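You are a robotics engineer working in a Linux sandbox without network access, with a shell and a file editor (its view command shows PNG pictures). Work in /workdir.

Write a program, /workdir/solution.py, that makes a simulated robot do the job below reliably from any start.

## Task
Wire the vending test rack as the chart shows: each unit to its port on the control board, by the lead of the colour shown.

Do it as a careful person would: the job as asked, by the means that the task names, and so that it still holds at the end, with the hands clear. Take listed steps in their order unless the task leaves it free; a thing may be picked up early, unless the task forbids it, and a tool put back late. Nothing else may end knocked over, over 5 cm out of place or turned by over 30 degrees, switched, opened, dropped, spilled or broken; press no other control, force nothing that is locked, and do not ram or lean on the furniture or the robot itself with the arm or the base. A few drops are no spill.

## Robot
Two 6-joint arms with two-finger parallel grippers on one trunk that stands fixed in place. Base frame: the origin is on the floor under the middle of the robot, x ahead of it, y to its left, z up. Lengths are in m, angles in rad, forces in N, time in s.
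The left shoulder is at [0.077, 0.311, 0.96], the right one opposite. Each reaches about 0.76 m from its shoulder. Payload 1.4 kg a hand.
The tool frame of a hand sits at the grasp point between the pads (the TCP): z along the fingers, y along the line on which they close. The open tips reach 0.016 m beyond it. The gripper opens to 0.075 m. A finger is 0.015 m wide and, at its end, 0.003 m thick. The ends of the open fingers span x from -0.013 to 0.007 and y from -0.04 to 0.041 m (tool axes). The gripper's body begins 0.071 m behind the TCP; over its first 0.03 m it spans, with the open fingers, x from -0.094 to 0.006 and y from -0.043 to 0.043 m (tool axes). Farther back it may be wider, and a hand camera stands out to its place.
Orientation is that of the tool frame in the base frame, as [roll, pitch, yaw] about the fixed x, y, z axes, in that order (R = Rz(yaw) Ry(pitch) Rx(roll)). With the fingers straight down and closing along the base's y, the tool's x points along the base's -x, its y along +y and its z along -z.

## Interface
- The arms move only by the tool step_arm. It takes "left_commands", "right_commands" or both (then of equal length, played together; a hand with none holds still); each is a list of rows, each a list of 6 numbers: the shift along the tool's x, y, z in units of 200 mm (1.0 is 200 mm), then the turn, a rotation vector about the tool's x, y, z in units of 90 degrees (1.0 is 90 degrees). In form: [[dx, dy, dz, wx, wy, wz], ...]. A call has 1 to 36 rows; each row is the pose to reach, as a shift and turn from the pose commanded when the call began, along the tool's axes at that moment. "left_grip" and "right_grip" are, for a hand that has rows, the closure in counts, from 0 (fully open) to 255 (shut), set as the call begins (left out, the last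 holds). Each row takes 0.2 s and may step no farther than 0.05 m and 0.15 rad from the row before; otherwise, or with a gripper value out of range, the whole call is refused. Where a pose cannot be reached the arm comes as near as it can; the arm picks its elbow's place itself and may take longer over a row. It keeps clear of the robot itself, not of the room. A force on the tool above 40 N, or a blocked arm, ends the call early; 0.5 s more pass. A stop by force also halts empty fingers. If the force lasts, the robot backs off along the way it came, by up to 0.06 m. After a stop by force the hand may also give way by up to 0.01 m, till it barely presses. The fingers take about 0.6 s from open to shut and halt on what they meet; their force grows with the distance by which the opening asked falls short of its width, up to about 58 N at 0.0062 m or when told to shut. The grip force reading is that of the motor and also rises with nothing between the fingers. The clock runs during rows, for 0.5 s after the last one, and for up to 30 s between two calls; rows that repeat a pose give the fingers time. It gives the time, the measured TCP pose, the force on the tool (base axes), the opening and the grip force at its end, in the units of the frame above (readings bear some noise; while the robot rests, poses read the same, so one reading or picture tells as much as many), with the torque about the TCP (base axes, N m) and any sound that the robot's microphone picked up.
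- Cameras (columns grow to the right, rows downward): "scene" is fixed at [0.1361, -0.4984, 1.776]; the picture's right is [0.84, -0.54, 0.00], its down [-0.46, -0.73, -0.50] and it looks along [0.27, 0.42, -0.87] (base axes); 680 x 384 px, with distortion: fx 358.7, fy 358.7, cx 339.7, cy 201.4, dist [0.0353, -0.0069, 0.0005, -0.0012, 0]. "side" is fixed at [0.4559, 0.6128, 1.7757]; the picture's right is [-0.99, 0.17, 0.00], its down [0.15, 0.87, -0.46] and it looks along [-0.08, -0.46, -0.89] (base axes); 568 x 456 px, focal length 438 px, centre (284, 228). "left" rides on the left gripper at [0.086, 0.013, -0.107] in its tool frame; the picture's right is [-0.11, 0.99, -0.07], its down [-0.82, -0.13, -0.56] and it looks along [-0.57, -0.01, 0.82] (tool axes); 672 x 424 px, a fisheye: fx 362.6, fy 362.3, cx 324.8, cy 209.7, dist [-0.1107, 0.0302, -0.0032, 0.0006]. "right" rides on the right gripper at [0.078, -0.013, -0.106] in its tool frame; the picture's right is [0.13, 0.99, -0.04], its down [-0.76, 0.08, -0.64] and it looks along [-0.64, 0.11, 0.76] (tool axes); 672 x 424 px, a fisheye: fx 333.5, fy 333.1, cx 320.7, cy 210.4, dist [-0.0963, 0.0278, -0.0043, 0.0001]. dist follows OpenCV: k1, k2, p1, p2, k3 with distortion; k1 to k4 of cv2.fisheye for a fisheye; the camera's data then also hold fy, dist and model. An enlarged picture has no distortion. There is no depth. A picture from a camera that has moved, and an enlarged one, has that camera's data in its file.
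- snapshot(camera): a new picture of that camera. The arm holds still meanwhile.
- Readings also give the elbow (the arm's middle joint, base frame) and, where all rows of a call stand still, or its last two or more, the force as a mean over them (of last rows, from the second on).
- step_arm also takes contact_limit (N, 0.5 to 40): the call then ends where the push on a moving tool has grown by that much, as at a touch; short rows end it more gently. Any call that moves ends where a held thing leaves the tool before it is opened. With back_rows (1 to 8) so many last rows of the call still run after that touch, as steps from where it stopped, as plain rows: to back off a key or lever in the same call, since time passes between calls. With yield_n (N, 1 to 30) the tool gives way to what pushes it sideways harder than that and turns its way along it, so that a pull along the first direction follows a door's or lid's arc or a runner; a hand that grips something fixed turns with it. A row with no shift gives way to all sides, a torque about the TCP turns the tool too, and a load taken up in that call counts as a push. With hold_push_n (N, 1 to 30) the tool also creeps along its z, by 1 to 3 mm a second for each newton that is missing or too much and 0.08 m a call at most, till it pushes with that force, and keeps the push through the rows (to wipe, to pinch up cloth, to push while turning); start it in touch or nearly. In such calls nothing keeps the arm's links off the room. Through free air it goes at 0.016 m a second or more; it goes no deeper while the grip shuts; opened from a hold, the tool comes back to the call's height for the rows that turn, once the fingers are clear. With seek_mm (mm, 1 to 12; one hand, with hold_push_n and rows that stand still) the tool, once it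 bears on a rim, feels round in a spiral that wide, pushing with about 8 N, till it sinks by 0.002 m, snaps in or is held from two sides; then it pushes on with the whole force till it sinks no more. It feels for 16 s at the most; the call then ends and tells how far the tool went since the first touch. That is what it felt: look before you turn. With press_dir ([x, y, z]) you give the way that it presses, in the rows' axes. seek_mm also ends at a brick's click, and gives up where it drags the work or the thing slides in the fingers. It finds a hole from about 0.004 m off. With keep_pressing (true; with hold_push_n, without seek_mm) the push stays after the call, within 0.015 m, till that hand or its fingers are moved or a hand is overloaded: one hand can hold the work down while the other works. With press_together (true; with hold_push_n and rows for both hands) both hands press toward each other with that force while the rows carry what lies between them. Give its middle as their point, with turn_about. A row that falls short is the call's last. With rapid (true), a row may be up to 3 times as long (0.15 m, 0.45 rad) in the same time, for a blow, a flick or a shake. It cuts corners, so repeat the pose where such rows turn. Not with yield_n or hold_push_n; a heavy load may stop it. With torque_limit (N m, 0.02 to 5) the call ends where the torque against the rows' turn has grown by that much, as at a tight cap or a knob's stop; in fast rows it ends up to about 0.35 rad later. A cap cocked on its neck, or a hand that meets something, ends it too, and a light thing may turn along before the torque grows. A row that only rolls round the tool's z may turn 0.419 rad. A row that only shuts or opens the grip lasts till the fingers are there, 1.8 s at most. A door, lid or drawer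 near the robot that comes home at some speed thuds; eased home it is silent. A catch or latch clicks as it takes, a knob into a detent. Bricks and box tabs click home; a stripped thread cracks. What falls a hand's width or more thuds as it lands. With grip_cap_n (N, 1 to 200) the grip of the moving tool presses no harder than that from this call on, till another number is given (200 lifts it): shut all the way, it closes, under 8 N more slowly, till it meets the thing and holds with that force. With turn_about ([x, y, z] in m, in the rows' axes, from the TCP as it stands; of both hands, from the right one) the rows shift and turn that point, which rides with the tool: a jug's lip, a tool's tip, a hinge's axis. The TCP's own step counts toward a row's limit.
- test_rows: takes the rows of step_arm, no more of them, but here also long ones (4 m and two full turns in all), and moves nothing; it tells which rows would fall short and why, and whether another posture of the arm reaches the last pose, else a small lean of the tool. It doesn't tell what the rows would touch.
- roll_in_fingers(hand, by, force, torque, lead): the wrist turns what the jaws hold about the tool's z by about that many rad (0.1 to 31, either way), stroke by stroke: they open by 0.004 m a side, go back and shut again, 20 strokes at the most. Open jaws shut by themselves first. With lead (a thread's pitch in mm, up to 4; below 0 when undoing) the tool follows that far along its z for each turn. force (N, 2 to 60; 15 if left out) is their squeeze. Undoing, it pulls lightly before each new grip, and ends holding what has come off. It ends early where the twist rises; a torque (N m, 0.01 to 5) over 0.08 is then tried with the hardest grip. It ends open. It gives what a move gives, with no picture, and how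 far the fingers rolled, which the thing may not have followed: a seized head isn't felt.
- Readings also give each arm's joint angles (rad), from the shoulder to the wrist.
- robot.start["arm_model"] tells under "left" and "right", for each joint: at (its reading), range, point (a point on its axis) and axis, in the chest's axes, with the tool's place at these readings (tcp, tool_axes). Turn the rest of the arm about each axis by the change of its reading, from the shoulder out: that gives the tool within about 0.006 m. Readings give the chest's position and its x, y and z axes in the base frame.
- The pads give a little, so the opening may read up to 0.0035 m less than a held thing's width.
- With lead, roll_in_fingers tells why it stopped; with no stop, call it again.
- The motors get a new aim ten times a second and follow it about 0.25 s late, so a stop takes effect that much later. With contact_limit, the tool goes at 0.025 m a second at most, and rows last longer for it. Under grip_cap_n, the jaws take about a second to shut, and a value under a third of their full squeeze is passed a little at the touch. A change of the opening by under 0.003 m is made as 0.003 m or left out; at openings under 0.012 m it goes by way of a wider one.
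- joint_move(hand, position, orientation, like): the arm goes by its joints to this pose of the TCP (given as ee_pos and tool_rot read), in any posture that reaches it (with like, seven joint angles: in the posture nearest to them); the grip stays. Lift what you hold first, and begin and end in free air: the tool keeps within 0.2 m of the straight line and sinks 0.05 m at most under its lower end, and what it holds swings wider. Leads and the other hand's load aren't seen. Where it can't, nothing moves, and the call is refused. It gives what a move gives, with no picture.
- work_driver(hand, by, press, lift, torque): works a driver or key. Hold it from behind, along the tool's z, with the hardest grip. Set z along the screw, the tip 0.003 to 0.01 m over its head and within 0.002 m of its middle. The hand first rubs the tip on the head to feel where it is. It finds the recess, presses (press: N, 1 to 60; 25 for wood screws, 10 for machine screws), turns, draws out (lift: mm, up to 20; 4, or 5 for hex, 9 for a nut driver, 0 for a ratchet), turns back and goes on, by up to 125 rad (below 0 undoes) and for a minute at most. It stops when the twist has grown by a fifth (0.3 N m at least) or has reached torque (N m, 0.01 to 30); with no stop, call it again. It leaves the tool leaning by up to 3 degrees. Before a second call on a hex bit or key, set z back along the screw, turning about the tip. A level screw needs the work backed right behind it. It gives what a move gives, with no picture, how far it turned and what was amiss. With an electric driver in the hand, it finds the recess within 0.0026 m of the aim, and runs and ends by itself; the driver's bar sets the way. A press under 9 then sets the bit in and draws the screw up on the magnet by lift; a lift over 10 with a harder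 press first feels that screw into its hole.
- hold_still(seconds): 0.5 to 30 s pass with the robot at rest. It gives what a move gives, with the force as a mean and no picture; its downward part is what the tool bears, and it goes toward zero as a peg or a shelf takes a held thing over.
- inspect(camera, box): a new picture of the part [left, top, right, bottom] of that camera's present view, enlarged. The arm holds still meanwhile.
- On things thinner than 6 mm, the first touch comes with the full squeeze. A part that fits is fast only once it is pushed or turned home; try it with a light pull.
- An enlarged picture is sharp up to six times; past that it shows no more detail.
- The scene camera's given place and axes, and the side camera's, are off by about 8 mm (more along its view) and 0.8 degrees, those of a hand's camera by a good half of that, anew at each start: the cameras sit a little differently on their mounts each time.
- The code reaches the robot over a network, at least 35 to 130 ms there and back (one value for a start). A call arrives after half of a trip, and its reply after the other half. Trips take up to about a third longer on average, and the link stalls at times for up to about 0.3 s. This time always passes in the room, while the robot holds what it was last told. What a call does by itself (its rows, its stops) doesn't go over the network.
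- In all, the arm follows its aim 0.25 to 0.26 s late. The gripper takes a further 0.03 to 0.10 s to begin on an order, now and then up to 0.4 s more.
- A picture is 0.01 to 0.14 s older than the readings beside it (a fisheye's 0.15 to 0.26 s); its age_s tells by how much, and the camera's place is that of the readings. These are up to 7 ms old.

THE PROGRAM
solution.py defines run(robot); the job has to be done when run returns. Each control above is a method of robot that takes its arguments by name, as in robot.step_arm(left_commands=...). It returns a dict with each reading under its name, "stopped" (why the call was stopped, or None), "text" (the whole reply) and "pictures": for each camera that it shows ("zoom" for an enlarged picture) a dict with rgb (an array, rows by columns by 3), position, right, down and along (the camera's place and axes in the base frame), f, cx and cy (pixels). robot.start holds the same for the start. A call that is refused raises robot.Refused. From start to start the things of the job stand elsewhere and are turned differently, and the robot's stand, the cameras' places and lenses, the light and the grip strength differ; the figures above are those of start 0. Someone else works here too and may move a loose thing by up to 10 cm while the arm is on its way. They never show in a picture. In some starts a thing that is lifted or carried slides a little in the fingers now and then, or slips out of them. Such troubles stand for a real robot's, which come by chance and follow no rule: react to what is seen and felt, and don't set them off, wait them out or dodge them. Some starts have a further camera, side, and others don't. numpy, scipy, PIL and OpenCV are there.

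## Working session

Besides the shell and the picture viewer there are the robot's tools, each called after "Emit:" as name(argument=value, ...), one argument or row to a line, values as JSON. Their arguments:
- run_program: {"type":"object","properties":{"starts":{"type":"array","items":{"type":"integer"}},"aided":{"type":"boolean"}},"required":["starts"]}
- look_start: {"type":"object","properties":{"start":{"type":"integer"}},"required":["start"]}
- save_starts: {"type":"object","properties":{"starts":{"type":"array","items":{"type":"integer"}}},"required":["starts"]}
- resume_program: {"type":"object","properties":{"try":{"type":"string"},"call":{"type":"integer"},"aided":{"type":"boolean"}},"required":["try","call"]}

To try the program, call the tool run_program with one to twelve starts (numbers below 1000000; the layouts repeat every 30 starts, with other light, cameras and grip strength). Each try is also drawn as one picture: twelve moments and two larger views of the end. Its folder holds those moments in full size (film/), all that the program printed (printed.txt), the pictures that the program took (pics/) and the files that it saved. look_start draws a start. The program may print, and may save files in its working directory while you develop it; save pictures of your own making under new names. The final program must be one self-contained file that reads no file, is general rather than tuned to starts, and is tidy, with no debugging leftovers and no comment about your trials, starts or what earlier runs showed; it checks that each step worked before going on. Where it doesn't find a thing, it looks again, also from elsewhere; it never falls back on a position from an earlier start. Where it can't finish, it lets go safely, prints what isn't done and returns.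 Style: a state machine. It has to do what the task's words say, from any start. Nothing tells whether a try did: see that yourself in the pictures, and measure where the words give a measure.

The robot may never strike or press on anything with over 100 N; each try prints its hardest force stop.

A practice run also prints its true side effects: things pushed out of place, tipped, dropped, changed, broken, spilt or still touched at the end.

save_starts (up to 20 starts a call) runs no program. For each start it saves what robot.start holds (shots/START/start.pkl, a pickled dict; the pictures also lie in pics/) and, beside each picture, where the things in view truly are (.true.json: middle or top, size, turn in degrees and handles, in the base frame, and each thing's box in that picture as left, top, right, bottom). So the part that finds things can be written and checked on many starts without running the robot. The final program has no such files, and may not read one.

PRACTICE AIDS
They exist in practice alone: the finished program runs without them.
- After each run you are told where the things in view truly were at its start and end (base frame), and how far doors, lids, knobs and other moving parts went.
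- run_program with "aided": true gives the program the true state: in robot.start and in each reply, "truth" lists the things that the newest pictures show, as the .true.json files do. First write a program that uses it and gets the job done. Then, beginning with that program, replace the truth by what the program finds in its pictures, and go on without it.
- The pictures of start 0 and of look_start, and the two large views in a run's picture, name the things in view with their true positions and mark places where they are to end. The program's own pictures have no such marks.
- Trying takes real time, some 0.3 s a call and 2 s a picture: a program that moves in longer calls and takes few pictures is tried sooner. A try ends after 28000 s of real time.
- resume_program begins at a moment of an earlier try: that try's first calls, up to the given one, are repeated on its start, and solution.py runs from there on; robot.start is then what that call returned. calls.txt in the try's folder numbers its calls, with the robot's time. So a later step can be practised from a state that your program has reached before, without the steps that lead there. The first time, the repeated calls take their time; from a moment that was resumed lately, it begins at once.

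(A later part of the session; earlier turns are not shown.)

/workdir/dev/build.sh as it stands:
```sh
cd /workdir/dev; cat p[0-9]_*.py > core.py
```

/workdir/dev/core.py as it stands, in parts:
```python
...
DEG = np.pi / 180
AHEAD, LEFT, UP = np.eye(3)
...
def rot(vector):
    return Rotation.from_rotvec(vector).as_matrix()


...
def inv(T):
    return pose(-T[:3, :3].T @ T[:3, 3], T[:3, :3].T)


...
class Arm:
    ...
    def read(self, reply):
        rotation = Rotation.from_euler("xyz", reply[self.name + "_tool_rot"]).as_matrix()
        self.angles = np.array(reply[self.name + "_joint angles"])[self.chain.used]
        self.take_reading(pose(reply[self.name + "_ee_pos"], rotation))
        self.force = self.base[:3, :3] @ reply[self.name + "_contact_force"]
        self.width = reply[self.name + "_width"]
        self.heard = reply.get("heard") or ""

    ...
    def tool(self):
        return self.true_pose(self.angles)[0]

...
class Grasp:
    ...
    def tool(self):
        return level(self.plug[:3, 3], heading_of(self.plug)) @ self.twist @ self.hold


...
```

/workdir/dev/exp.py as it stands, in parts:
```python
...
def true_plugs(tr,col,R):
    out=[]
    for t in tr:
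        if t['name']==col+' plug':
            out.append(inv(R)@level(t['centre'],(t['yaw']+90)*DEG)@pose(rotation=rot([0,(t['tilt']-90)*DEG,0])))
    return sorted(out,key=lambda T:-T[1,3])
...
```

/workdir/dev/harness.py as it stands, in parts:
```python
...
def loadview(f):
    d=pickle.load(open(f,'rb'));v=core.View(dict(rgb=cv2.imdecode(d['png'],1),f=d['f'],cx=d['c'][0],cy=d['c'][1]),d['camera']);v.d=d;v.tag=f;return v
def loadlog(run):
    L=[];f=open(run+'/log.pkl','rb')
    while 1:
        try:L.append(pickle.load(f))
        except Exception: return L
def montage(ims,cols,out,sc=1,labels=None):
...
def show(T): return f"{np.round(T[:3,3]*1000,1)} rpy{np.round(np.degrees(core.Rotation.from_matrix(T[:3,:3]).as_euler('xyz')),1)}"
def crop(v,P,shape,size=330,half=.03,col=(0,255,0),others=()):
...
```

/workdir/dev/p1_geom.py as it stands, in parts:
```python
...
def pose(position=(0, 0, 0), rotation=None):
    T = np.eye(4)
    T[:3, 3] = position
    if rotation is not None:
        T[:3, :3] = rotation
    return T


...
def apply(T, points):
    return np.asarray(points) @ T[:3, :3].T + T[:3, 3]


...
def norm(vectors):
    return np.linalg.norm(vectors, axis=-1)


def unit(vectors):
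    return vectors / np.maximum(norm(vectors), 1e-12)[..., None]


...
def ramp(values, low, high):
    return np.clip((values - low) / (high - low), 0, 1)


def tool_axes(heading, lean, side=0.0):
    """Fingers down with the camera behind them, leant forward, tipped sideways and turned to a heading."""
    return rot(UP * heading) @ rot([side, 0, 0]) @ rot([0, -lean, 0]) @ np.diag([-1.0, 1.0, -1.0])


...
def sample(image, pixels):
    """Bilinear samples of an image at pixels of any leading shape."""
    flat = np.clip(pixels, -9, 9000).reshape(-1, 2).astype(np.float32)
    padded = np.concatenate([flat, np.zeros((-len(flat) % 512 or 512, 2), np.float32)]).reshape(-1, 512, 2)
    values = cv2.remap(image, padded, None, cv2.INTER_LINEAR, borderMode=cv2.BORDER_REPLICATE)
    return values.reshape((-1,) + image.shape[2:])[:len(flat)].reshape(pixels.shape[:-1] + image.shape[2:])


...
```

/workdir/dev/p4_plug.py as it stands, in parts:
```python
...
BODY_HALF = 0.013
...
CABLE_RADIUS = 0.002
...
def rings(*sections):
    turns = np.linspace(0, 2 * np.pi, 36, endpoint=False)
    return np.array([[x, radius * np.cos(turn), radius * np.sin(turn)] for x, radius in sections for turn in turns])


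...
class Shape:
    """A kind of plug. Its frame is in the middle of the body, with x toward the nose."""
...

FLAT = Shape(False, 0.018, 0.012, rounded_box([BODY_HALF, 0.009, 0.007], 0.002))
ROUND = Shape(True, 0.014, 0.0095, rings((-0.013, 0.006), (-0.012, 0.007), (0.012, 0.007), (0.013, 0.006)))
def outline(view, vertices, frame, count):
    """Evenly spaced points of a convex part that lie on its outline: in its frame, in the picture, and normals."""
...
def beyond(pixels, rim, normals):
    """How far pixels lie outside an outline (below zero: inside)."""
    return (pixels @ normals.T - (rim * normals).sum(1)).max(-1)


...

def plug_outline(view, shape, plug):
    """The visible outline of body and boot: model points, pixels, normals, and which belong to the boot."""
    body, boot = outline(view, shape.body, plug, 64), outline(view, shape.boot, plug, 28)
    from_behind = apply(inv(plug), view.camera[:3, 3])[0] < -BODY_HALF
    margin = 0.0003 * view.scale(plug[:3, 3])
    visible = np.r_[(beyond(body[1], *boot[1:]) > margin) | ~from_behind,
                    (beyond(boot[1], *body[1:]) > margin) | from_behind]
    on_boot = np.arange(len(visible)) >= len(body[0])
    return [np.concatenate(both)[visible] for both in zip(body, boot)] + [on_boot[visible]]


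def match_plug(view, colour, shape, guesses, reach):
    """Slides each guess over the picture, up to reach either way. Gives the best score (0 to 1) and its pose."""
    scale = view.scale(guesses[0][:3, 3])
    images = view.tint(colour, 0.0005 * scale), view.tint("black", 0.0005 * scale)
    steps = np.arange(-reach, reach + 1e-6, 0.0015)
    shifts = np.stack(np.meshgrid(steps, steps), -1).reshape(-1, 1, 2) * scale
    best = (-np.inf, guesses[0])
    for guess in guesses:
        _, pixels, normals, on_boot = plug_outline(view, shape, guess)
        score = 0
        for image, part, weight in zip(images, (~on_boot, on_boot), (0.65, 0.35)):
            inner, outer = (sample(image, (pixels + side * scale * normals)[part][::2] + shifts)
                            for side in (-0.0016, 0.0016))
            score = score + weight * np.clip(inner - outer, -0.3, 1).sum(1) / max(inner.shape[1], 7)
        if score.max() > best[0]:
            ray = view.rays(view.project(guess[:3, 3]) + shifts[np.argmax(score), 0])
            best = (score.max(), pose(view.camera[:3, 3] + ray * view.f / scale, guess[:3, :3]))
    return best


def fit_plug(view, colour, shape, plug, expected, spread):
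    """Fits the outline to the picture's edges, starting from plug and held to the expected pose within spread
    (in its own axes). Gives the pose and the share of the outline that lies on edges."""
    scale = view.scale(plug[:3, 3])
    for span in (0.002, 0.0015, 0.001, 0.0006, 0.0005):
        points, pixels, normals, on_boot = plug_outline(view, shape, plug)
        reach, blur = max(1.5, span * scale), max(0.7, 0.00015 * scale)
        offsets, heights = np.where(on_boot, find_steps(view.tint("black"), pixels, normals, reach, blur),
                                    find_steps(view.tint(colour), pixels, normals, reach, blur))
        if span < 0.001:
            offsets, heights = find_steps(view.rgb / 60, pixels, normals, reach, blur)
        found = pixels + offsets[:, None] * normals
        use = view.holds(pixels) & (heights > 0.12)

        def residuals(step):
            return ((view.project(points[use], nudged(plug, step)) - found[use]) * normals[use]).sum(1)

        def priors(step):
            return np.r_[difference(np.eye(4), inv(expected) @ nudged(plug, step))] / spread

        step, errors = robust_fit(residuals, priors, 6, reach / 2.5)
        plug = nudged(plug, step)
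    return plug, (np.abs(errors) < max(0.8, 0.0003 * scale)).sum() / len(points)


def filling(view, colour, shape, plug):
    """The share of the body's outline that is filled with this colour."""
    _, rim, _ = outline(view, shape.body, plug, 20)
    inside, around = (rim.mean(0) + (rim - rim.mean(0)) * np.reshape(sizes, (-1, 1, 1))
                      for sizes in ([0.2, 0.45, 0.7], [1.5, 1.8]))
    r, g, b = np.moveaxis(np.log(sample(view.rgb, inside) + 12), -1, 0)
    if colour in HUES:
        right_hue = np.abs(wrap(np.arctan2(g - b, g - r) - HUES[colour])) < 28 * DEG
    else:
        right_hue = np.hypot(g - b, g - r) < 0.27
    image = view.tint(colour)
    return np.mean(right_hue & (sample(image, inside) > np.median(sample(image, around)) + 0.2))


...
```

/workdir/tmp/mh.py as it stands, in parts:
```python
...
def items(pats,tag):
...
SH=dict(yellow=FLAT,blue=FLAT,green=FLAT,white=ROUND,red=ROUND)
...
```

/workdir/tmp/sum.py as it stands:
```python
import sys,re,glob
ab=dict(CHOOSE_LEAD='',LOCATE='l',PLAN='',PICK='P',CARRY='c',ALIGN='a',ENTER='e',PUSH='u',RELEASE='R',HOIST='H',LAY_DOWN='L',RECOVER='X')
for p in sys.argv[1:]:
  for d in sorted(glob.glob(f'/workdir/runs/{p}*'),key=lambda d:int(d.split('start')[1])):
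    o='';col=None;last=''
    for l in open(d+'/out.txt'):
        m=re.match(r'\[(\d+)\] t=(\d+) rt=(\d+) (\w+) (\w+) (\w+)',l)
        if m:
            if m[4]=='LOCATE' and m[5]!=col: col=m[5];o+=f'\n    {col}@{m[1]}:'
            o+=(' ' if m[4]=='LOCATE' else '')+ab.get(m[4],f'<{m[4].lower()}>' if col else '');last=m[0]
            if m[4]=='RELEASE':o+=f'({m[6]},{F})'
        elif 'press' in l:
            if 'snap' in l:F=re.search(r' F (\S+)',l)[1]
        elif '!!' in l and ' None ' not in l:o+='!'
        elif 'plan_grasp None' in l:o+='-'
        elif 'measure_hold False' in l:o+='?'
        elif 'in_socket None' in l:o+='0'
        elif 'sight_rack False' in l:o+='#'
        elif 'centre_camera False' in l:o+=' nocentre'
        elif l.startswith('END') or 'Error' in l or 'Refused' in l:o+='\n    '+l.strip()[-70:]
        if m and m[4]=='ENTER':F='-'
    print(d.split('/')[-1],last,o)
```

View /workdir/tmp/a.png

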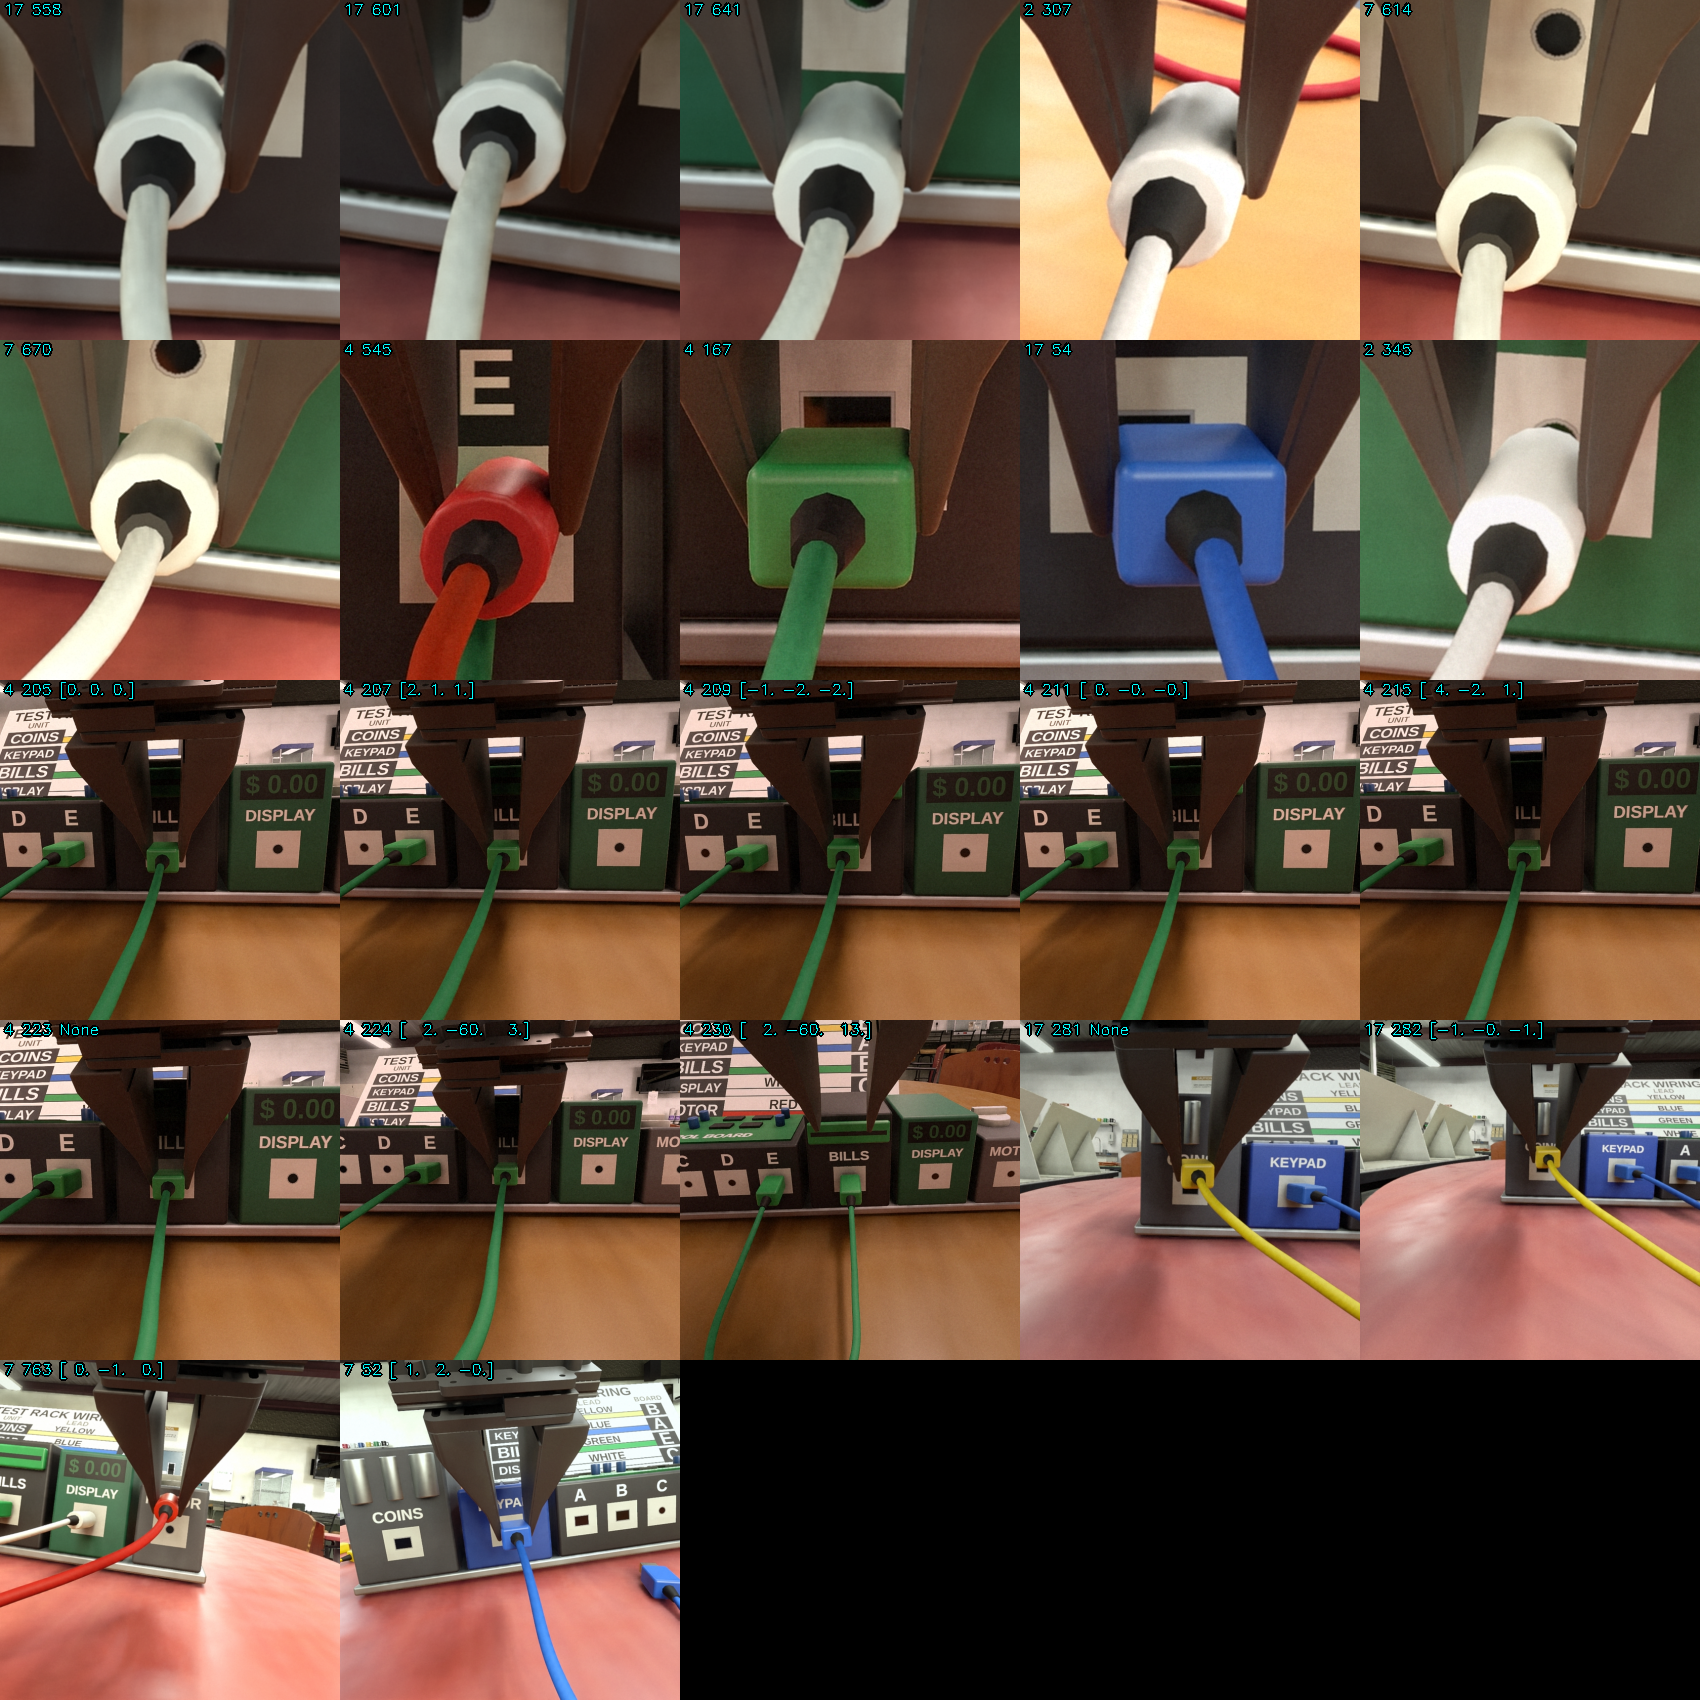

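```bash
cd /workdir && cat > tmp/rk.py <<'E'
import sys,glob; sys.path.insert(0,'/workdir/dev')
from harness import *
for p in sys.argv[1:]:
  for d in sorted(glob.glob(f'/workdir/runs/{p}*')):
    last=None;print(d.split('/')[-1],end=': ')
    for n,name,k,o,dt in loadlog(d):
        for t in o.get('truth') or []:
            if 'rack' in t['name']:
                c=(t['centre'][:2],t['yaw'],t['tilt'])
                if c!=last:print(n,*c,end=' | ')
                last=c
    print()
E
python3 tmp/rk.py 022; python3 - <<'E'
import sys; sys.path.insert(0,'/workdir/dev')
from harness import *
L=loadlog('/workdir/runs/022_start4')
for n,name,k,o,dt in L:
    if n==221:print(o['text'])
import collections
T=collections.defaultdict(list)
for n,name,k,o,dt in L:T[name].append(dt)
print({k:(len(v),round(sum(v))) for k,v in T.items()})
E
grep -A14 'PUSH red MOTOR' runs/022_start17/out.txt | cut -c1-150; grep -A8 'PUSH green BILLS' runs/022_start2/out.txt | cut -c1-150
```

```text
022_start17: 2 [0.566, -0.048] -92.0 0 | 575 [0.567, -0.048] -92.0 0 | 753 [0.572, -0.048] -91.0 0 | 
022_start2: 2 [0.555, 0.055] -94.0 0 | 111 [0.556, 0.055] -94.0 0 | 214 [0.563, 0.053] -93.0 0 | 
022_start4: 2 [0.565, 0.031] -96.0 0 | 219 [0.57, 0.029] -95.0 0 | 220 [0.578, 0.028] -93.0 0 | 221 [0.584, 0.026] -92.0 0 | 222 [0.585, 0.026] -92.0 1 | 225 [0.585, 0.026] -92.0 2 | 226 [0.585, 0.026] -92.0 1 | 227 [0.584, 0.026] -92.0 0 | 321 [0.583, 0.026] -92.0 0 | 469 [0.583, 0.027] -92.0 0 | 
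022_start7: 2 [0.542, -0.049] -96.0 0 | 
clock: 209.1
left_ee_pos: [0.2795, 0.4465, 0.9977]
left_tool_rot: [-3.131, 0.347, 3.07]
left_contact_force: [-0.3, 0.2, -0.5]
left_moment: [0.02, 0.02, 0.05]
left_width: 0.0301
left_grasp_force: 0.1
left_joint angles: [-0.63, -0.143, 0.0, 1.878, 1.143, 1.34, -0.674]
left_elbow: [0.0461, 0.2898, 1.2211]
right_ee_pos: [0.515, -0.0996, 0.7853]
right_tool_rot: [3.11, 0.697, 3.006]
right_contact_force: [-2.1, -0.6, 1.8]
right_moment: [-0.06, 0.07, 0.03]
right_width: 0.0171
right_grasp_force: 56.2
right_joint angles: [0.492, 0.719, 0.0, 1.765, 0.047, 1.93, 0.503]
right_elbow: [0.231, -0.2078, 1.1591]
right joints allow a turn about the tool's z of: [1.571, -2.618]
chest position: [0.0, 0.0002, 0.9599]
chest axes: [[1.0, 0.0, 0.0001], [0.0, 1.0, 0.0], [-0.0001, 0.0, 1.0]]
stops so far: 1, the hardest at 40 N
stopped in row 3 (right hand): the force on the tool passed its limit at 40 N (the readings are from after the stop); the commanded pose is now the measured one
{'step_arm': (504, 1085), 'inspect': (363, 314)}
[749] t=744 rt=1374 PUSH red MOTOR 
      press None F 10  read [-6.5 -0.5 -3.9] enc [ -18.2 -278.3   46.2] rpy[ 0.6 -3.1 -1.6] w 0.013
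      press None F 13  read [-11.   -0.2  -4.7] enc [ -15.3 -278.    46.5] rpy[ 0.6 -3.6 -1.4] w 0.013
      press None F 16  read [-14.4   0.   -5.5] enc [ -12.2 -279.    47.1] rpy[ 0.7 -3.9 -1.5] w 0.013
      !! right None snap [  -2.  -280.3   57.7] rpy[-179.7   43.8  179.3] [-10.2  -1.2 -10.6]
      press None F 19 snap read [-10.2  -1.2 -10.6] enc [  -0.2 -280.    47.5] rpy[ 0.3 -5.4 -1.2] w 0.013
      press None F 3  read [-3.7 -0.8 -0.2] enc [  -4.  -279.    44.2] rpy[ 0.4 -2.  -1.5] w 0.013
      sight_rack True tip [ 8.2 -0.2  0.8] [ -14.3 -278.1   45. ] rpy[ 0.4 -2.  -2.7]
      press None F -2  read [ 4.2 -0.2  0. ] enc [ -15.3 -278.9   44.2] rpy[ 0.5 -1.8 -2. ] w 0.013
      press None F 0  read [ 1.7  0.6 -5.1] enc [ -15.  -280.2   44.9] rpy[ 0.5 -2.5 -2. ] w 0.013
[757] t=753 rt=1393 RELEASE red MOTOR ([-13.7 -16.1  44. ] rpy[-0.  1.  1.], [ -15.1 -280.2   44. ] rpy[ 0.  1. -1.])
      sight_rack True 
      in_socket [ -15.6 -278.5   45. ] rpy[-0.  -0.6 -0.7] 
[762] t=757 rt=1398 CHOOSE_LEAD red MOTOR ([-13.7 -16.1  44. ] rpy[-0.  1.  1.], [ -15.1 -280.2   44. ] rpy[ 0.  1. -1.])
[762] t=757 rt=1398 FINISH red MOTOR 
[210] t=225 rt=325 PUSH green BILLS 
      press None F 10  read [-8.3  2.1  1. ] enc [ -15.3 -127.3   46.4] rpy[-0.6 -0.8 -0.1] w 0.017
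      press None F 13  read [-18.7  -4.8   1.1] enc [ -11.5 -127.9   46.5] rpy[-0.9 -0.9 -0.3] w 0.017
      press None F 16  read [-25.   -6.4   2.6] enc [ -10.  -129.    46.8] rpy[-1.  -1.1 -0.3] w 0.017
      !! right None snap [  -2.8 -131.1   57.4] rpy[-178.7   39.5 -179.8] [-29.4 -12.2   0.4]
      press None F 19 snap read [-29.4 -12.2   0.4] enc [   1.  -131.2   47.3] rpy[-0.9 -2.  -0.5] w 0.017
      press None F 3  read [-18.3  -9.    3.9] enc [  -5.3 -128.1   44. ] rpy[-1.   0.6  0.5] w 0.017
      sight_rack True tip [ 9.2 -0.1  0.1] [ -15.7 -125.5   45.4] rpy[-1.2  0.7 -1.3]
      press None F -2  read [2.  1.5 2.8] enc [ -18.1 -123.6   45.4] rpy[-0.8  0.8  0. ] w 0.017
```

```bash
cd /workdir && cat > tmp/ins.py <<'E'
import sys,re,glob,numpy as np
nums=lambda s:[float(x) for x in re.findall(r'-?\d+\.\d*',s)]
rows=[]
for p in sys.argv[1:]:
  for d in sorted(glob.glob(f'/workdir/runs/{p}*')):
    for l in open(d+'/out.txt'):
        m=re.match(r'\[(\d+)\] t=(\d+) rt=(\d+) (\w+) (\w+) (\w+)',l)
        if 'measure_hold' in l:h=nums(l)
        if 'sight_rack True tip' in l:t=nums(l)
        if 'press None' in l:
            rd.append(-nums(l[l.index('read'):])[0])
            if 'snap' in l:F=re.search(r' F (\S+)',l)[1]
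        if m and m[4]=='ENTER':F='-';rd=[];t0=t
        if m and m[4]=='RELEASE':
            tr=np.array(nums(l[m.end():])).reshape(-1,6);tr=tr[np.argmin(abs(tr[:,1]-t[4]))] if len(tr) else [0]*6
            rows.append(f"{m[6]:8}{d.split('start')[1]:>4} {m[1]:>4} hold {h[1]:5.1f} {h[3]:5.1f} {h[5]:5.1f} aim {t0[1]:4.1f} {t0[2]:4.1f} end tip {t[0]:5.1f} {t[1]:4.1f} {t[2]:4.1f} pitch {t[7]:4.1f} tcp {t[3]+h[1]:5.1f} true {tr[0]:5.1f} F {F:>2} rd {' '.join('%d'%x for x in rd[2:-3])}")
        if 'in_socket' in l and rows:rows[-1]+=' seen '+str((nums(l)+[None])[0])
print('\n'.join(sorted(rows)))
E
python3 tmp/ins.py 022
```

```text
A          2  116 hold  -0.1  11.5  39.7 aim  0.1  0.7 end tip   8.7 -0.4  0.5 pitch  0.3 tcp -16.4 true -14.6 F  - rd 12 10 20 19 20 seen -15.8
A          4  108 hold  -1.2  10.1  39.0 aim  0.1  1.4 end tip  10.2  0.1  0.5 pitch  0.7 tcp -16.0 true -14.5 F 13 rd 8 18 seen -14.4
A         17   71 hold  -3.4   9.7  39.4 aim -0.3 -0.1 end tip  12.7 -0.6  0.3 pitch  1.0 tcp -15.7 true -10.8 F 16 rd 10 14 15 seen -13.1
B          7  530 hold  -3.6   9.8  39.9 aim -0.3  0.3 end tip  11.7  0.1  0.4 pitch  0.5 tcp -16.9 true -12.3 F 13 rd 11 13 seen -13.7
B         17  260 hold  -5.8  11.3  38.5 aim -0.1  0.2 end tip  12.9 -0.4  0.2 pitch  0.9 tcp -17.9 true -11.4 F 13 rd 11 18 seen -12.8
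BILLS      2  218 hold  -3.4  10.3  37.5 aim -0.2  0.1 end tip   9.2 -0.1  0.1 pitch  0.7 tcp -19.1 true -14.4 F 19 rd 8 18 25 29 seen -16.2
BILLS      4  226 hold  -1.7   9.6  39.8 aim  2.2  3.5 end tip   4.0  0.3  0.7 pitch -0.6 tcp -22.7 true -14.7 F  - rd 9 12 20 28 20 seen None
BILLS      7  440 hold  -2.1  10.9  39.7 aim -1.1 -0.1 end tip  11.2 -0.2  0.4 pitch -0.2 tcp -15.9 true -13.1 F 16 rd 11 14 15 seen -14.1
BILLS     17  206 hold  -2.8   9.1  39.4 aim -0.2  1.0 end tip  11.4 -0.3  0.4 pitch  0.3 tcp -16.4 true -12.6 F 13 rd 11 12 seen -14.8
C          2  288 hold  -5.9   9.9  42.1 aim  0.1  0.2 end tip  10.3  0.2  0.2 pitch  0.7 tcp -18.1 true -13.4 F 16 rd 10 16 16 seen -12.3
C          7  650 hold  -6.5  10.6  46.5 aim  0.5  0.4 end tip  11.0  0.1  0.3 pitch  0.8 tcp -18.0 true -13.0 F 13 rd 14 12 seen -12.5
C         17  583 hold  -8.7   9.3  51.4 aim  2.2  2.6 end tip   4.6 -6.1  0.8 pitch -1.1 tcp -26.6 true -22.8 F  - rd 14 17 17 21 22 28 seen None
C         17  620 hold  -5.0   5.6  46.8 aim -0.6  0.5 end tip  11.3  0.1  0.6 pitch -0.8 tcp -16.2 true -13.9 F 16 rd 12 15 9 seen -12.7
D          2  441 hold  -1.7  11.7  42.1 aim -0.7  0.4 end tip   9.4 -0.1  0.3 pitch  0.6 tcp -14.8 true -14.2 F 13 rd 13 17 seen -13.3
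D          7  734 hold  -3.0  13.2  42.0 aim  0.8  0.3 end tip  10.3  0.1  0.5 pitch -0.0 tcp -15.2 true -13.7 F 10 rd 8 seen -12.7
D         17  714 hold  -1.5   7.6  39.7 aim  0.4  0.6 end tip   9.3 -0.1  0.7 pitch -1.1 tcp -14.7 true -14.5 F 13 rd 11 16 seen -13.3
DISPLAY    2  365 hold  -5.1  12.9  38.3 aim  0.6  0.5 end tip  10.3  0.8 -1.3 pitch  0.5 tcp -17.3 true -13.2 F 13 rd 13 18 seen -14.4
DISPLAY    7  684 hold  -5.1   9.2  39.3 aim  0.5  0.2 end tip   9.5  0.1  0.3 pitch  1.0 tcp -18.1 true -14.6 F 13 rd 10 13 seen -13.0
DISPLAY   17  662 hold  -2.9  10.3  38.2 aim -0.0  1.8 end tip  10.1 -0.2  0.9 pitch -2.0 tcp -15.3 true -13.8 F 16 rd 7 11 15 seen -12.9
E          2  182 hold  -3.9   9.5  39.1 aim -0.1  0.7 end tip  12.6  0.5  0.5 pitch -0.4 tcp -16.3 true -12.2 F 13 rd 13 17 seen -13.4
E          4  147 hold  -3.5   9.1  39.4 aim  0.6  0.5 end tip  12.6  0.4  0.3 pitch  0.5 tcp -15.9 true -11.3 F 16 rd 13 14 17 seen -12.7
E          7  478 hold  -2.9   9.8  39.7 aim  0.3  0.5 end tip  12.0 -0.0  0.5 pitch  0.6 tcp -15.9 true -11.4 F 16 rd 11 13 22 seen -13.1
E         17  168 hold  -3.2  10.8  39.5 aim  0.5  0.6 end tip  12.3 -0.2  0.5 pitch -0.1 tcp -15.9 true -11.1 F 13 rd 12 15 seen -12.8
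KEYPAD     2   70 hold  -4.3  11.9  39.5 aim  0.0  0.7 end tip  12.4 -0.6  0.3 pitch  0.8 tcp -16.9 true -12.4 F 16 rd 14 12 18 seen None
KEYPAD     4   71 hold  -2.0  10.0  39.3 aim -0.3  1.2 end tip  10.8  0.1  0.7 pitch  0.7 tcp -16.2 true -12.8 F 13 rd 10 18 seen -14.5
KEYPAD     7   69 hold  -3.3   9.6  39.6 aim -0.8  0.3 end tip  12.5 -0.1  0.3 pitch  0.9 tcp -15.8 true -10.9 F 16 rd 10 14 17 seen None
KEYPAD    17  106 hold  -5.2  10.9  39.1 aim -0.2  0.1 end tip  12.9 -0.7  0.3 pitch  0.5 tcp -17.3 true -10.2 F 16 rd 5 16 16 seen None
MOTOR      2  512 hold  -3.1   9.6  38.5 aim  0.4  0.8 end tip   8.5 -0.2  0.5 pitch  1.1 tcp -17.1 true -12.4 F 10 rd 14 12 seen -13.1
MOTOR     17  757 hold  -0.8  10.3  38.4 aim  0.0  0.7 end tip   8.2 -0.2  0.8 pitch -2.0 tcp -15.1 true -15.1 F 19 rd 6 11 14 10 seen -15.6
```

```bash
cd /workdir
python3 - <<'E'
s=open('/workdir/dev/p4_plug.py').read()
a=s.index("def plug_outline");b=s.index("def match_plug")
s=s[:a]+'''def plug_outline(view, shape, plug):
    """The visible outline of body and boot: model points, pixels, normals, and which belong to the boot."""
    body, boot = outline(view, shape.body, plug, 64), outline(view, shape.boot, plug, 28)
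    points, pixels, normals = outline(view, CABLE_ROOT, plug, 20)
    from_behind = apply(inv(plug), view.camera[:3, 3])[0] < -BODY_HALF
    scale = view.scale(plug[:3, 3])
    noseward = unit(body[1].mean(0) - boot[1].mean(0))
    visible = np.r_[(beyond(body[1], *boot[1:]) > 0.0003 * scale) | ~from_behind,
                    ((beyond(boot[1], *body[1:]) > 0.0003 * scale) | from_behind)
                    & ((boot[2] @ noseward > -0.75) | ~from_behind),
                    (normals @ noseward > 0.3) & from_behind]
    on_boot = np.arange(len(visible)) >= len(body[0])
    return [np.concatenate(parts)[visible] for parts in zip(body, boot, (points, pixels, -normals))] + [on_boot[visible]]


'''+s[b:]
s=s.replace("FLAT = Shape(","CABLE_ROOT = rings((-0.0235, CABLE_RADIUS))\nFLAT = Shape(")
s=s.replace("def fit_plug(view, colour, shape, plug, expected, spread):","def fit_plug(view, colour, shape, plug, expected, spread, spans=(0.002, 0.0015, 0.001, 0.0006, 0.0005)):").replace("for span in (0.002, 0.0015, 0.001, 0.0006, 0.0005):","for span in spans:")
s=s.replace('''def filling''','''def held_plug(view, colour, shape, expected):
    """A plug in the fingers, seen from behind: first its rear, then its pitch about the rear by the far edges."""
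    _, plug = match_plug(view, colour, shape, [expected], 0.009)
    plug, _ = fit_plug(view, colour, shape, plug, expected, np.r_[0.01, 0.004, 0.01, 0.03, 0.04, 0.02])
    fits = []
    for pitch in np.arange(-18, 19, 2) * DEG:
        start = plug @ pose(-BODY_HALF * AHEAD, rot(LEFT * pitch)) @ pose(BODY_HALF * AHEAD)
        fit, support = fit_plug(view, colour, shape, start, start, np.r_[0.01, 0.002, 0.004, 0.03, 0.03, 0.01],
                                (0.0007, 0.0005, 0.0003))
        fits.append((support - 0.35 * abs(pitch), fit))
    return max(fits, key=lambda fit: fit[0])[::-1]


def filling''')
s=s.replace("(np.abs(errors) < max(0.8, 0.0003 * scale)).sum() / len(points)","(1 - ramp(np.abs(errors) / max(0.8, 0.0002 * scale), 0.5, 1.5)).sum() / len(points)")
s=s.replace("np.median(sample(image, around)) + 0.2","np.percentile(sample(image, around), 35) + 0.2")
open('/workdir/dev/p4_plug.py','w').write(s)
E
sh dev/build.sh; cat > tmp/mh2.py <<'E'
import sys; sys.path.insert(0,'/workdir/tmp')
from mh import *
ims=[];lab=[];cnt={}
for d,n,st,R,f in items(sys.argv[1:],'measure_hold'):
    v=loadview(f);c=st[2];T=true_plugs(v.d['truth'],c,R);tool=v.d['tool']
    if v.d['width']<.005 or not T:continue
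    cnt[d,c]=cnt.get((d,c),0)+1
    if cnt[d,c]>(7 if c in('white',) else 3 if c!='green' else 4):continue
    T=min(T,key=lambda T:norm((T-tool)[:3,3]))
    if st[1]=='PICK':L=np.arccos(-tool[2,2])
    E=tool@inv(pose([-.004,0,.011],tool_axes(0,L)))
    t=time.time();P,q=held_plug(v,c,SH[c],E);H=inv(P)@tool;t=time.time()-t
    lean=np.degrees(np.arcsin(P[:3,0]@tool[:3,2]))
    ims.append(crop(v,P,SH[c],190,.016));lab.append(f'{d.split("start")[1]} {n} {st[1][0]} {lean:.0f} {q:.2f}')
    print(lab[-1],c,'fill %.2f'%filling(v,c,SH[c],P),show(H),'pitch %.1f true %.0f'%(np.degrees(np.arcsin(P[2,0])),abs(np.degrees(np.arcsin(T[2,0])))),np.round((P-T)[:3,3]*1e3,1) if st[1]=='ALIGN' else '')
print(t);montage(ims,10,'/workdir/tmp/a.png',1,lab)
E
python3 tmp/mh2.py 022
```

```text
17 50 P 39 0.70 blue fill 0.72 [-3.6  0.2  9.8] rpy[ 179.7   39.3 -179.8] pitch 0.6 true 0 
17 54 A 39 0.72 blue fill 0.73 [-3.2  0.2  9.7] rpy[ 179.8   39.4 -179.6] pitch 2.3 true 2 [-0.9  1.7  0.7]
17 87 P 39 0.67 blue fill 0.73 [-5.5  0.2 10.9] rpy[ 179.4   39.1 -179.6] pitch 0.4 true 0 
17 148 P 39 0.70 green fill 0.93 [-4.  -0.5 11. ] rpy[ 179.5   39.2 -179.9] pitch 0.5 true 0 
17 152 A 40 0.78 green fill 0.92 [-2.7 -0.3 10.6] rpy[179.6  39.7 179.9] pitch -1.0 true 1 [-1.4 -1.8  1.2]
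17 184 P 39 0.71 green fill 0.93 [-3.2 -0.4  9.1] rpy[179.9  39.3 179.8] pitch 0.5 true 0 
17 188 A 40 0.73 green fill 0.95 [-2.4 -0.3  8.9] rpy[ 179.9   39.5 -179.9] pitch 0.0 true 0 [-1.5  0.3  0.3]
17 225 P 39 0.78 yellow fill 0.70 [-5.6 -0.2 11.2] rpy[177.3  38.8 178.8] pitch 0.7 true 0 
17 242 A 39 0.73 yellow fill 0.73 [-5.5  0.  11.2] rpy[178.7  38.7 179.9] pitch -0.3 true 1 [-0.4  1.9 -0. ]
17 279 P 42 0.76 yellow fill 0.63 [-4.   0.2  8.1] rpy[ 179.8   42.4 -178.9] pitch 1.0 true 0 
17 539 P 40 0.68 white fill 0.50 [-3.8 -0.4  7.3] rpy[179.9  39.7 179.9] pitch -0.2 true 1 
17 558 A 40 0.69 white fill 0.68 [-3.6 -0.3  7.3] rpy[179.6  39.7 180. ] pitch -1.2 true 2 [ 1.7 -2.6 -0. ]
17 601 P 47 0.72 white fill 0.67 [-4.2 -0.4  5.4] rpy[179.9  46.8 180. ] pitch -7.1 true 8 
17 605 A 47 0.67 white fill 0.95 [-4.5 -0.4  5.5] rpy[179.2  46.9 179.5] pitch 8.6 true 8 [ 1.8 -2.4  0.8]
17 637 P 39 0.64 white fill 0.57 [-2.7 -0.4 10.1] rpy[179.8  38.7 179.8] pitch 0.8 true 0 
17 641 A 39 0.71 white fill 0.63 [-2.1 -0.2  9.9] rpy[ 180.    38.7 -179.9] pitch -14.1 true 14 [ 0.6 -0.2  0.3]
17 680 P 40 0.72 red fill 0.60 [-2.4 -0.4  7.8] rpy[-179.4   39.6 -179.6] pitch 0.3 true 0 
17 698 A 40 0.65 red fill 0.62 [-1.2 -0.2  7.5] rpy[-179.9   39.9 -179.6] pitch -0.1 true 0 [-0.4 -0.9  0.6]
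17 735 P 39 0.68 red fill 0.63 [-1.  -0.3 10.3] rpy[-179.8   38.8 -179.7] pitch 0.8 true 0 
2 49 P 39 0.67 blue fill 0.70 [-5.   0.4 12. ] rpy[ 179.6   39.3 -179.6] pitch 0.7 true 0 
2 53 A 40 0.69 blue fill 0.70 [-3.1  0.2 11.5] rpy[-179.7   39.9 -179.7] pitch -0.5 true 1 [-1.5  2.4 -0.5]
2 94 P 40 0.73 blue fill 0.70 [-0.5  0.3 11.5] rpy[ 179.8   39.5 -179.9] pitch 0.6 true 0 
2 162 P 39 0.81 green fill 0.72 [-4.2 -0.2  9.5] rpy[179.8  39.3 179.7] pitch 0.5 true 0 
2 166 A 39 0.69 green fill 0.72 [-3.3 -0.1  9.3] rpy[179.6  39.4 179.5] pitch -0.4 true 1 [-0.3 -1.5  0.4]
2 198 P 39 0.77 green fill 0.72 [-3.5 -0.2  9.7] rpy[179.2  39.3 179.3] pitch 0.5 true 0 
2 202 A 38 0.69 green fill 0.75 [-2.9  0.  10. ] rpy[-179.9   37.5  179.9] pitch 1.8 true 2 [-1.7  0.7 -0.6]
2 252 P 42 0.65 white fill 0.52 [-6.1 -0.1  9.9] rpy[-180.    42.4  178.9] pitch 0.1 true 0 
2 269 A 42 0.76 white fill 0.62 [-5.4 -0.1  9.7] rpy[179.1  42.5 179.2] pitch -0.2 true 1 [-5.5  2.2  0.3]
2 307 P 36 0.64 white fill 0.63 [-3.1 -0.2 11.2] rpy[-179.8   35.6 -179.9] pitch 1.8 true 1 
2 324 P 36 0.69 white fill 0.63 [-2.  -0.1 10.6] rpy[-179.8   35.9  179.9] pitch 1.8 true 1 
2 341 P 36 0.61 white fill 0.65 [-3.8 -0.1 12. ] rpy[-179.7   35.7 -179.8] pitch 1.7 true 0 
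2 345 A 36 0.68 white fill 0.70 [-3.7 -0.1 12.1] rpy[-179.9   35.9 -179.8] pitch -0.6 true 1 [-11.9   4.5   0.1]
2 383 P 28 0.57 red fill 0.80 [-5.  -0.1 10.3] rpy[-179.9   27.7 -178.9] pitch 1.5 true 1 
2 421 P 42 0.69 red fill 0.68 [-2.3 -0.1 11.9] rpy[-179.5   42.2 -179.4] pitch -2.0 true 3 
2 425 A 42 0.65 red fill 0.67 [-1.7  0.  11.8] rpy[-178.8   42.1 -179. ] pitch 0.1 true 1 [-6.   2.7 -0. ]
4 49 P 39 0.76 blue fill 0.65 [-2.7 -0.3 10.2] rpy[-179.    39.2 -179.1] pitch 0.9 true 0 
4 53 A 40 0.74 blue fill 0.68 [-1.6 -0.4  9.9] rpy[-179.2   39.8 -179.2] pitch -0.9 true 1 [-1.5  1.5  0.1]
4 90 P 39 0.82 blue fill 0.68 [-1.9 -0.3 10.4] rpy[-179.3   39.2 -179.4] pitch 0.5 true 0 
4 126 P 39 0.67 green fill 0.65 [-3.5 -1.2  9. ] rpy[-179.4   39.2  179.6] pitch 0.3 true 0 
4 130 A 39 0.73 green fill 0.65 [-3.5 -1.1  9.1] rpy[-179.5   39.4  180. ] pitch 0.1 true 0 [ 0.3 -0.2 -0.8]
4 163 P 39 0.78 green fill 0.67 [-2.4 -1.2  9.7] rpy[180.   39.4 179.3] pitch 0.5 true 0 
4 167 A 39 0.78 green fill 0.67 [-1.7 -1.2  9.6] rpy[179.8  39.5 179.2] pitch -7.9 true 8 [-1.5  1.2 -0.9]
4 373 P 37 0.71 white fill 0.50 [-3.7 -1.1 12.5] rpy[179.7  36.9 179.5] pitch -0.4 true 1 
4 525 P 43 0.74 red fill 0.65 [-2.1 -1.2 13. ] rpy[-179.2   42.8 -177.5] pitch 0.1 true 0 
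4 545 A 43 0.74 red fill 0.62 [-1.7 -1.2 13. ] rpy[ 179.6   42.7 -179.1] pitch 5.3 true 5 [ 7.6 54.1 -5.9]
4 564 A 43 0.74 red fill 0.60 [-1.8 -1.1 13. ] rpy[-179.9   42.8 -179.1] pitch -0.4 true 1 [-7.9 51.9 -2.8]
7 50 P 39 0.73 blue fill 0.70 [-3.6  0.6  9.6] rpy[-179.8   39.3  179.5] pitch 0.9 true 0 
7 54 A 40 0.67 blue fill 0.65 [-2.4  0.5  9.4] rpy[179.9  39.8 179.8] pitch -0.0 true 0 [-2.7  0.9  0. ]
7 100 P 30 0.79 blue fill 0.77 [-3.5  0.5 11.4] rpy[179.7  29.7 179.4] pitch 0.1 true 0 
7 415 P 39 0.69 green fill 0.70 [-2.7 -1.2 11. ] rpy[-179.9   39.4  180. ] pitch 0.4 true 0 
7 419 A 40 0.74 green fill 0.70 [-2.5 -1.1 11.1] rpy[-179.8   39.5 -179.6] pitch -0.1 true 1 [-0.6  0.3 -0.7]
7 457 P 39 0.74 green fill 0.70 [-3.4 -1.2  9.9] rpy[178.9  39.4 178.7] pitch 0.4 true 0 
7 461 A 40 0.78 green fill 0.70 [-3.1 -1.2  9.8] rpy[178.8  39.5 178.9] pitch 0.2 true 0 [-1.7  0.5 -0.1]
7 497 P 40 0.76 yellow fill 0.70 [-3.7  0.5  9.8] rpy[-180.    39.9  179.6] pitch 0.0 true 0 
7 516 A 40 0.77 yellow fill 0.78 [-3.3  0.5  9.7] rpy[179.9  39.9 179.6] pitch 0.2 true 0 [-0.4  2.6  0. ]
7 597 P 40 0.29 white fill 1.00 [-23.5  -1.7   9.3] rpy[-179.7   39.6 -179.8] pitch 0.3 true 0 
7 614 A 38 0.73 white fill 0.63 [-2.7 -1.4 14.5] rpy[ 179.5   38.1 -177.2] pitch -6.6 true 7 [ 1.6 -1.8 -0.7]
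7 632 P 46 0.76 white fill 0.75 [-6.2 -1.1 10.5] rpy[179.6  46.2 179.7] pitch -6.7 true 8 
7 636 A 46 0.77 white fill 0.88 [-6.7 -1.1 10.6] rpy[179.8  46.3 179.9] pitch 0.3 true 0 [ 3.4 -2.1 -0.5]
7 666 P 39 0.74 white fill 0.53 [-4.7 -1.2  9.1] rpy[-179.9   39.4 -179.6] pitch 0.8 true 0 
7 670 A 39 0.64 white fill 0.58 [-5.2 -1.2  9.3] rpy[ 179.9   39.1 -179.4] pitch -15.9 true 17 [ 1.8  0.6 -0.6]
7 702 P 42 0.75 red fill 0.53 [-3.4 -1.1 13.2] rpy[179.5  42.1 178.7] pitch -0.5 true 1 
7 721 A 42 0.73 red fill 0.53 [-2.8 -1.2 13.2] rpy[178.8  42.2 178.8] pitch 0.1 true 0 [ 1.8 -1.2 -0. ]
7 761 P 39 0.72 red fill 0.57 [-2.4 -1.1  8.7] rpy[-179.6   39.5 -179.4] pitch 0.6 true 0 
0.14265131950378418
```

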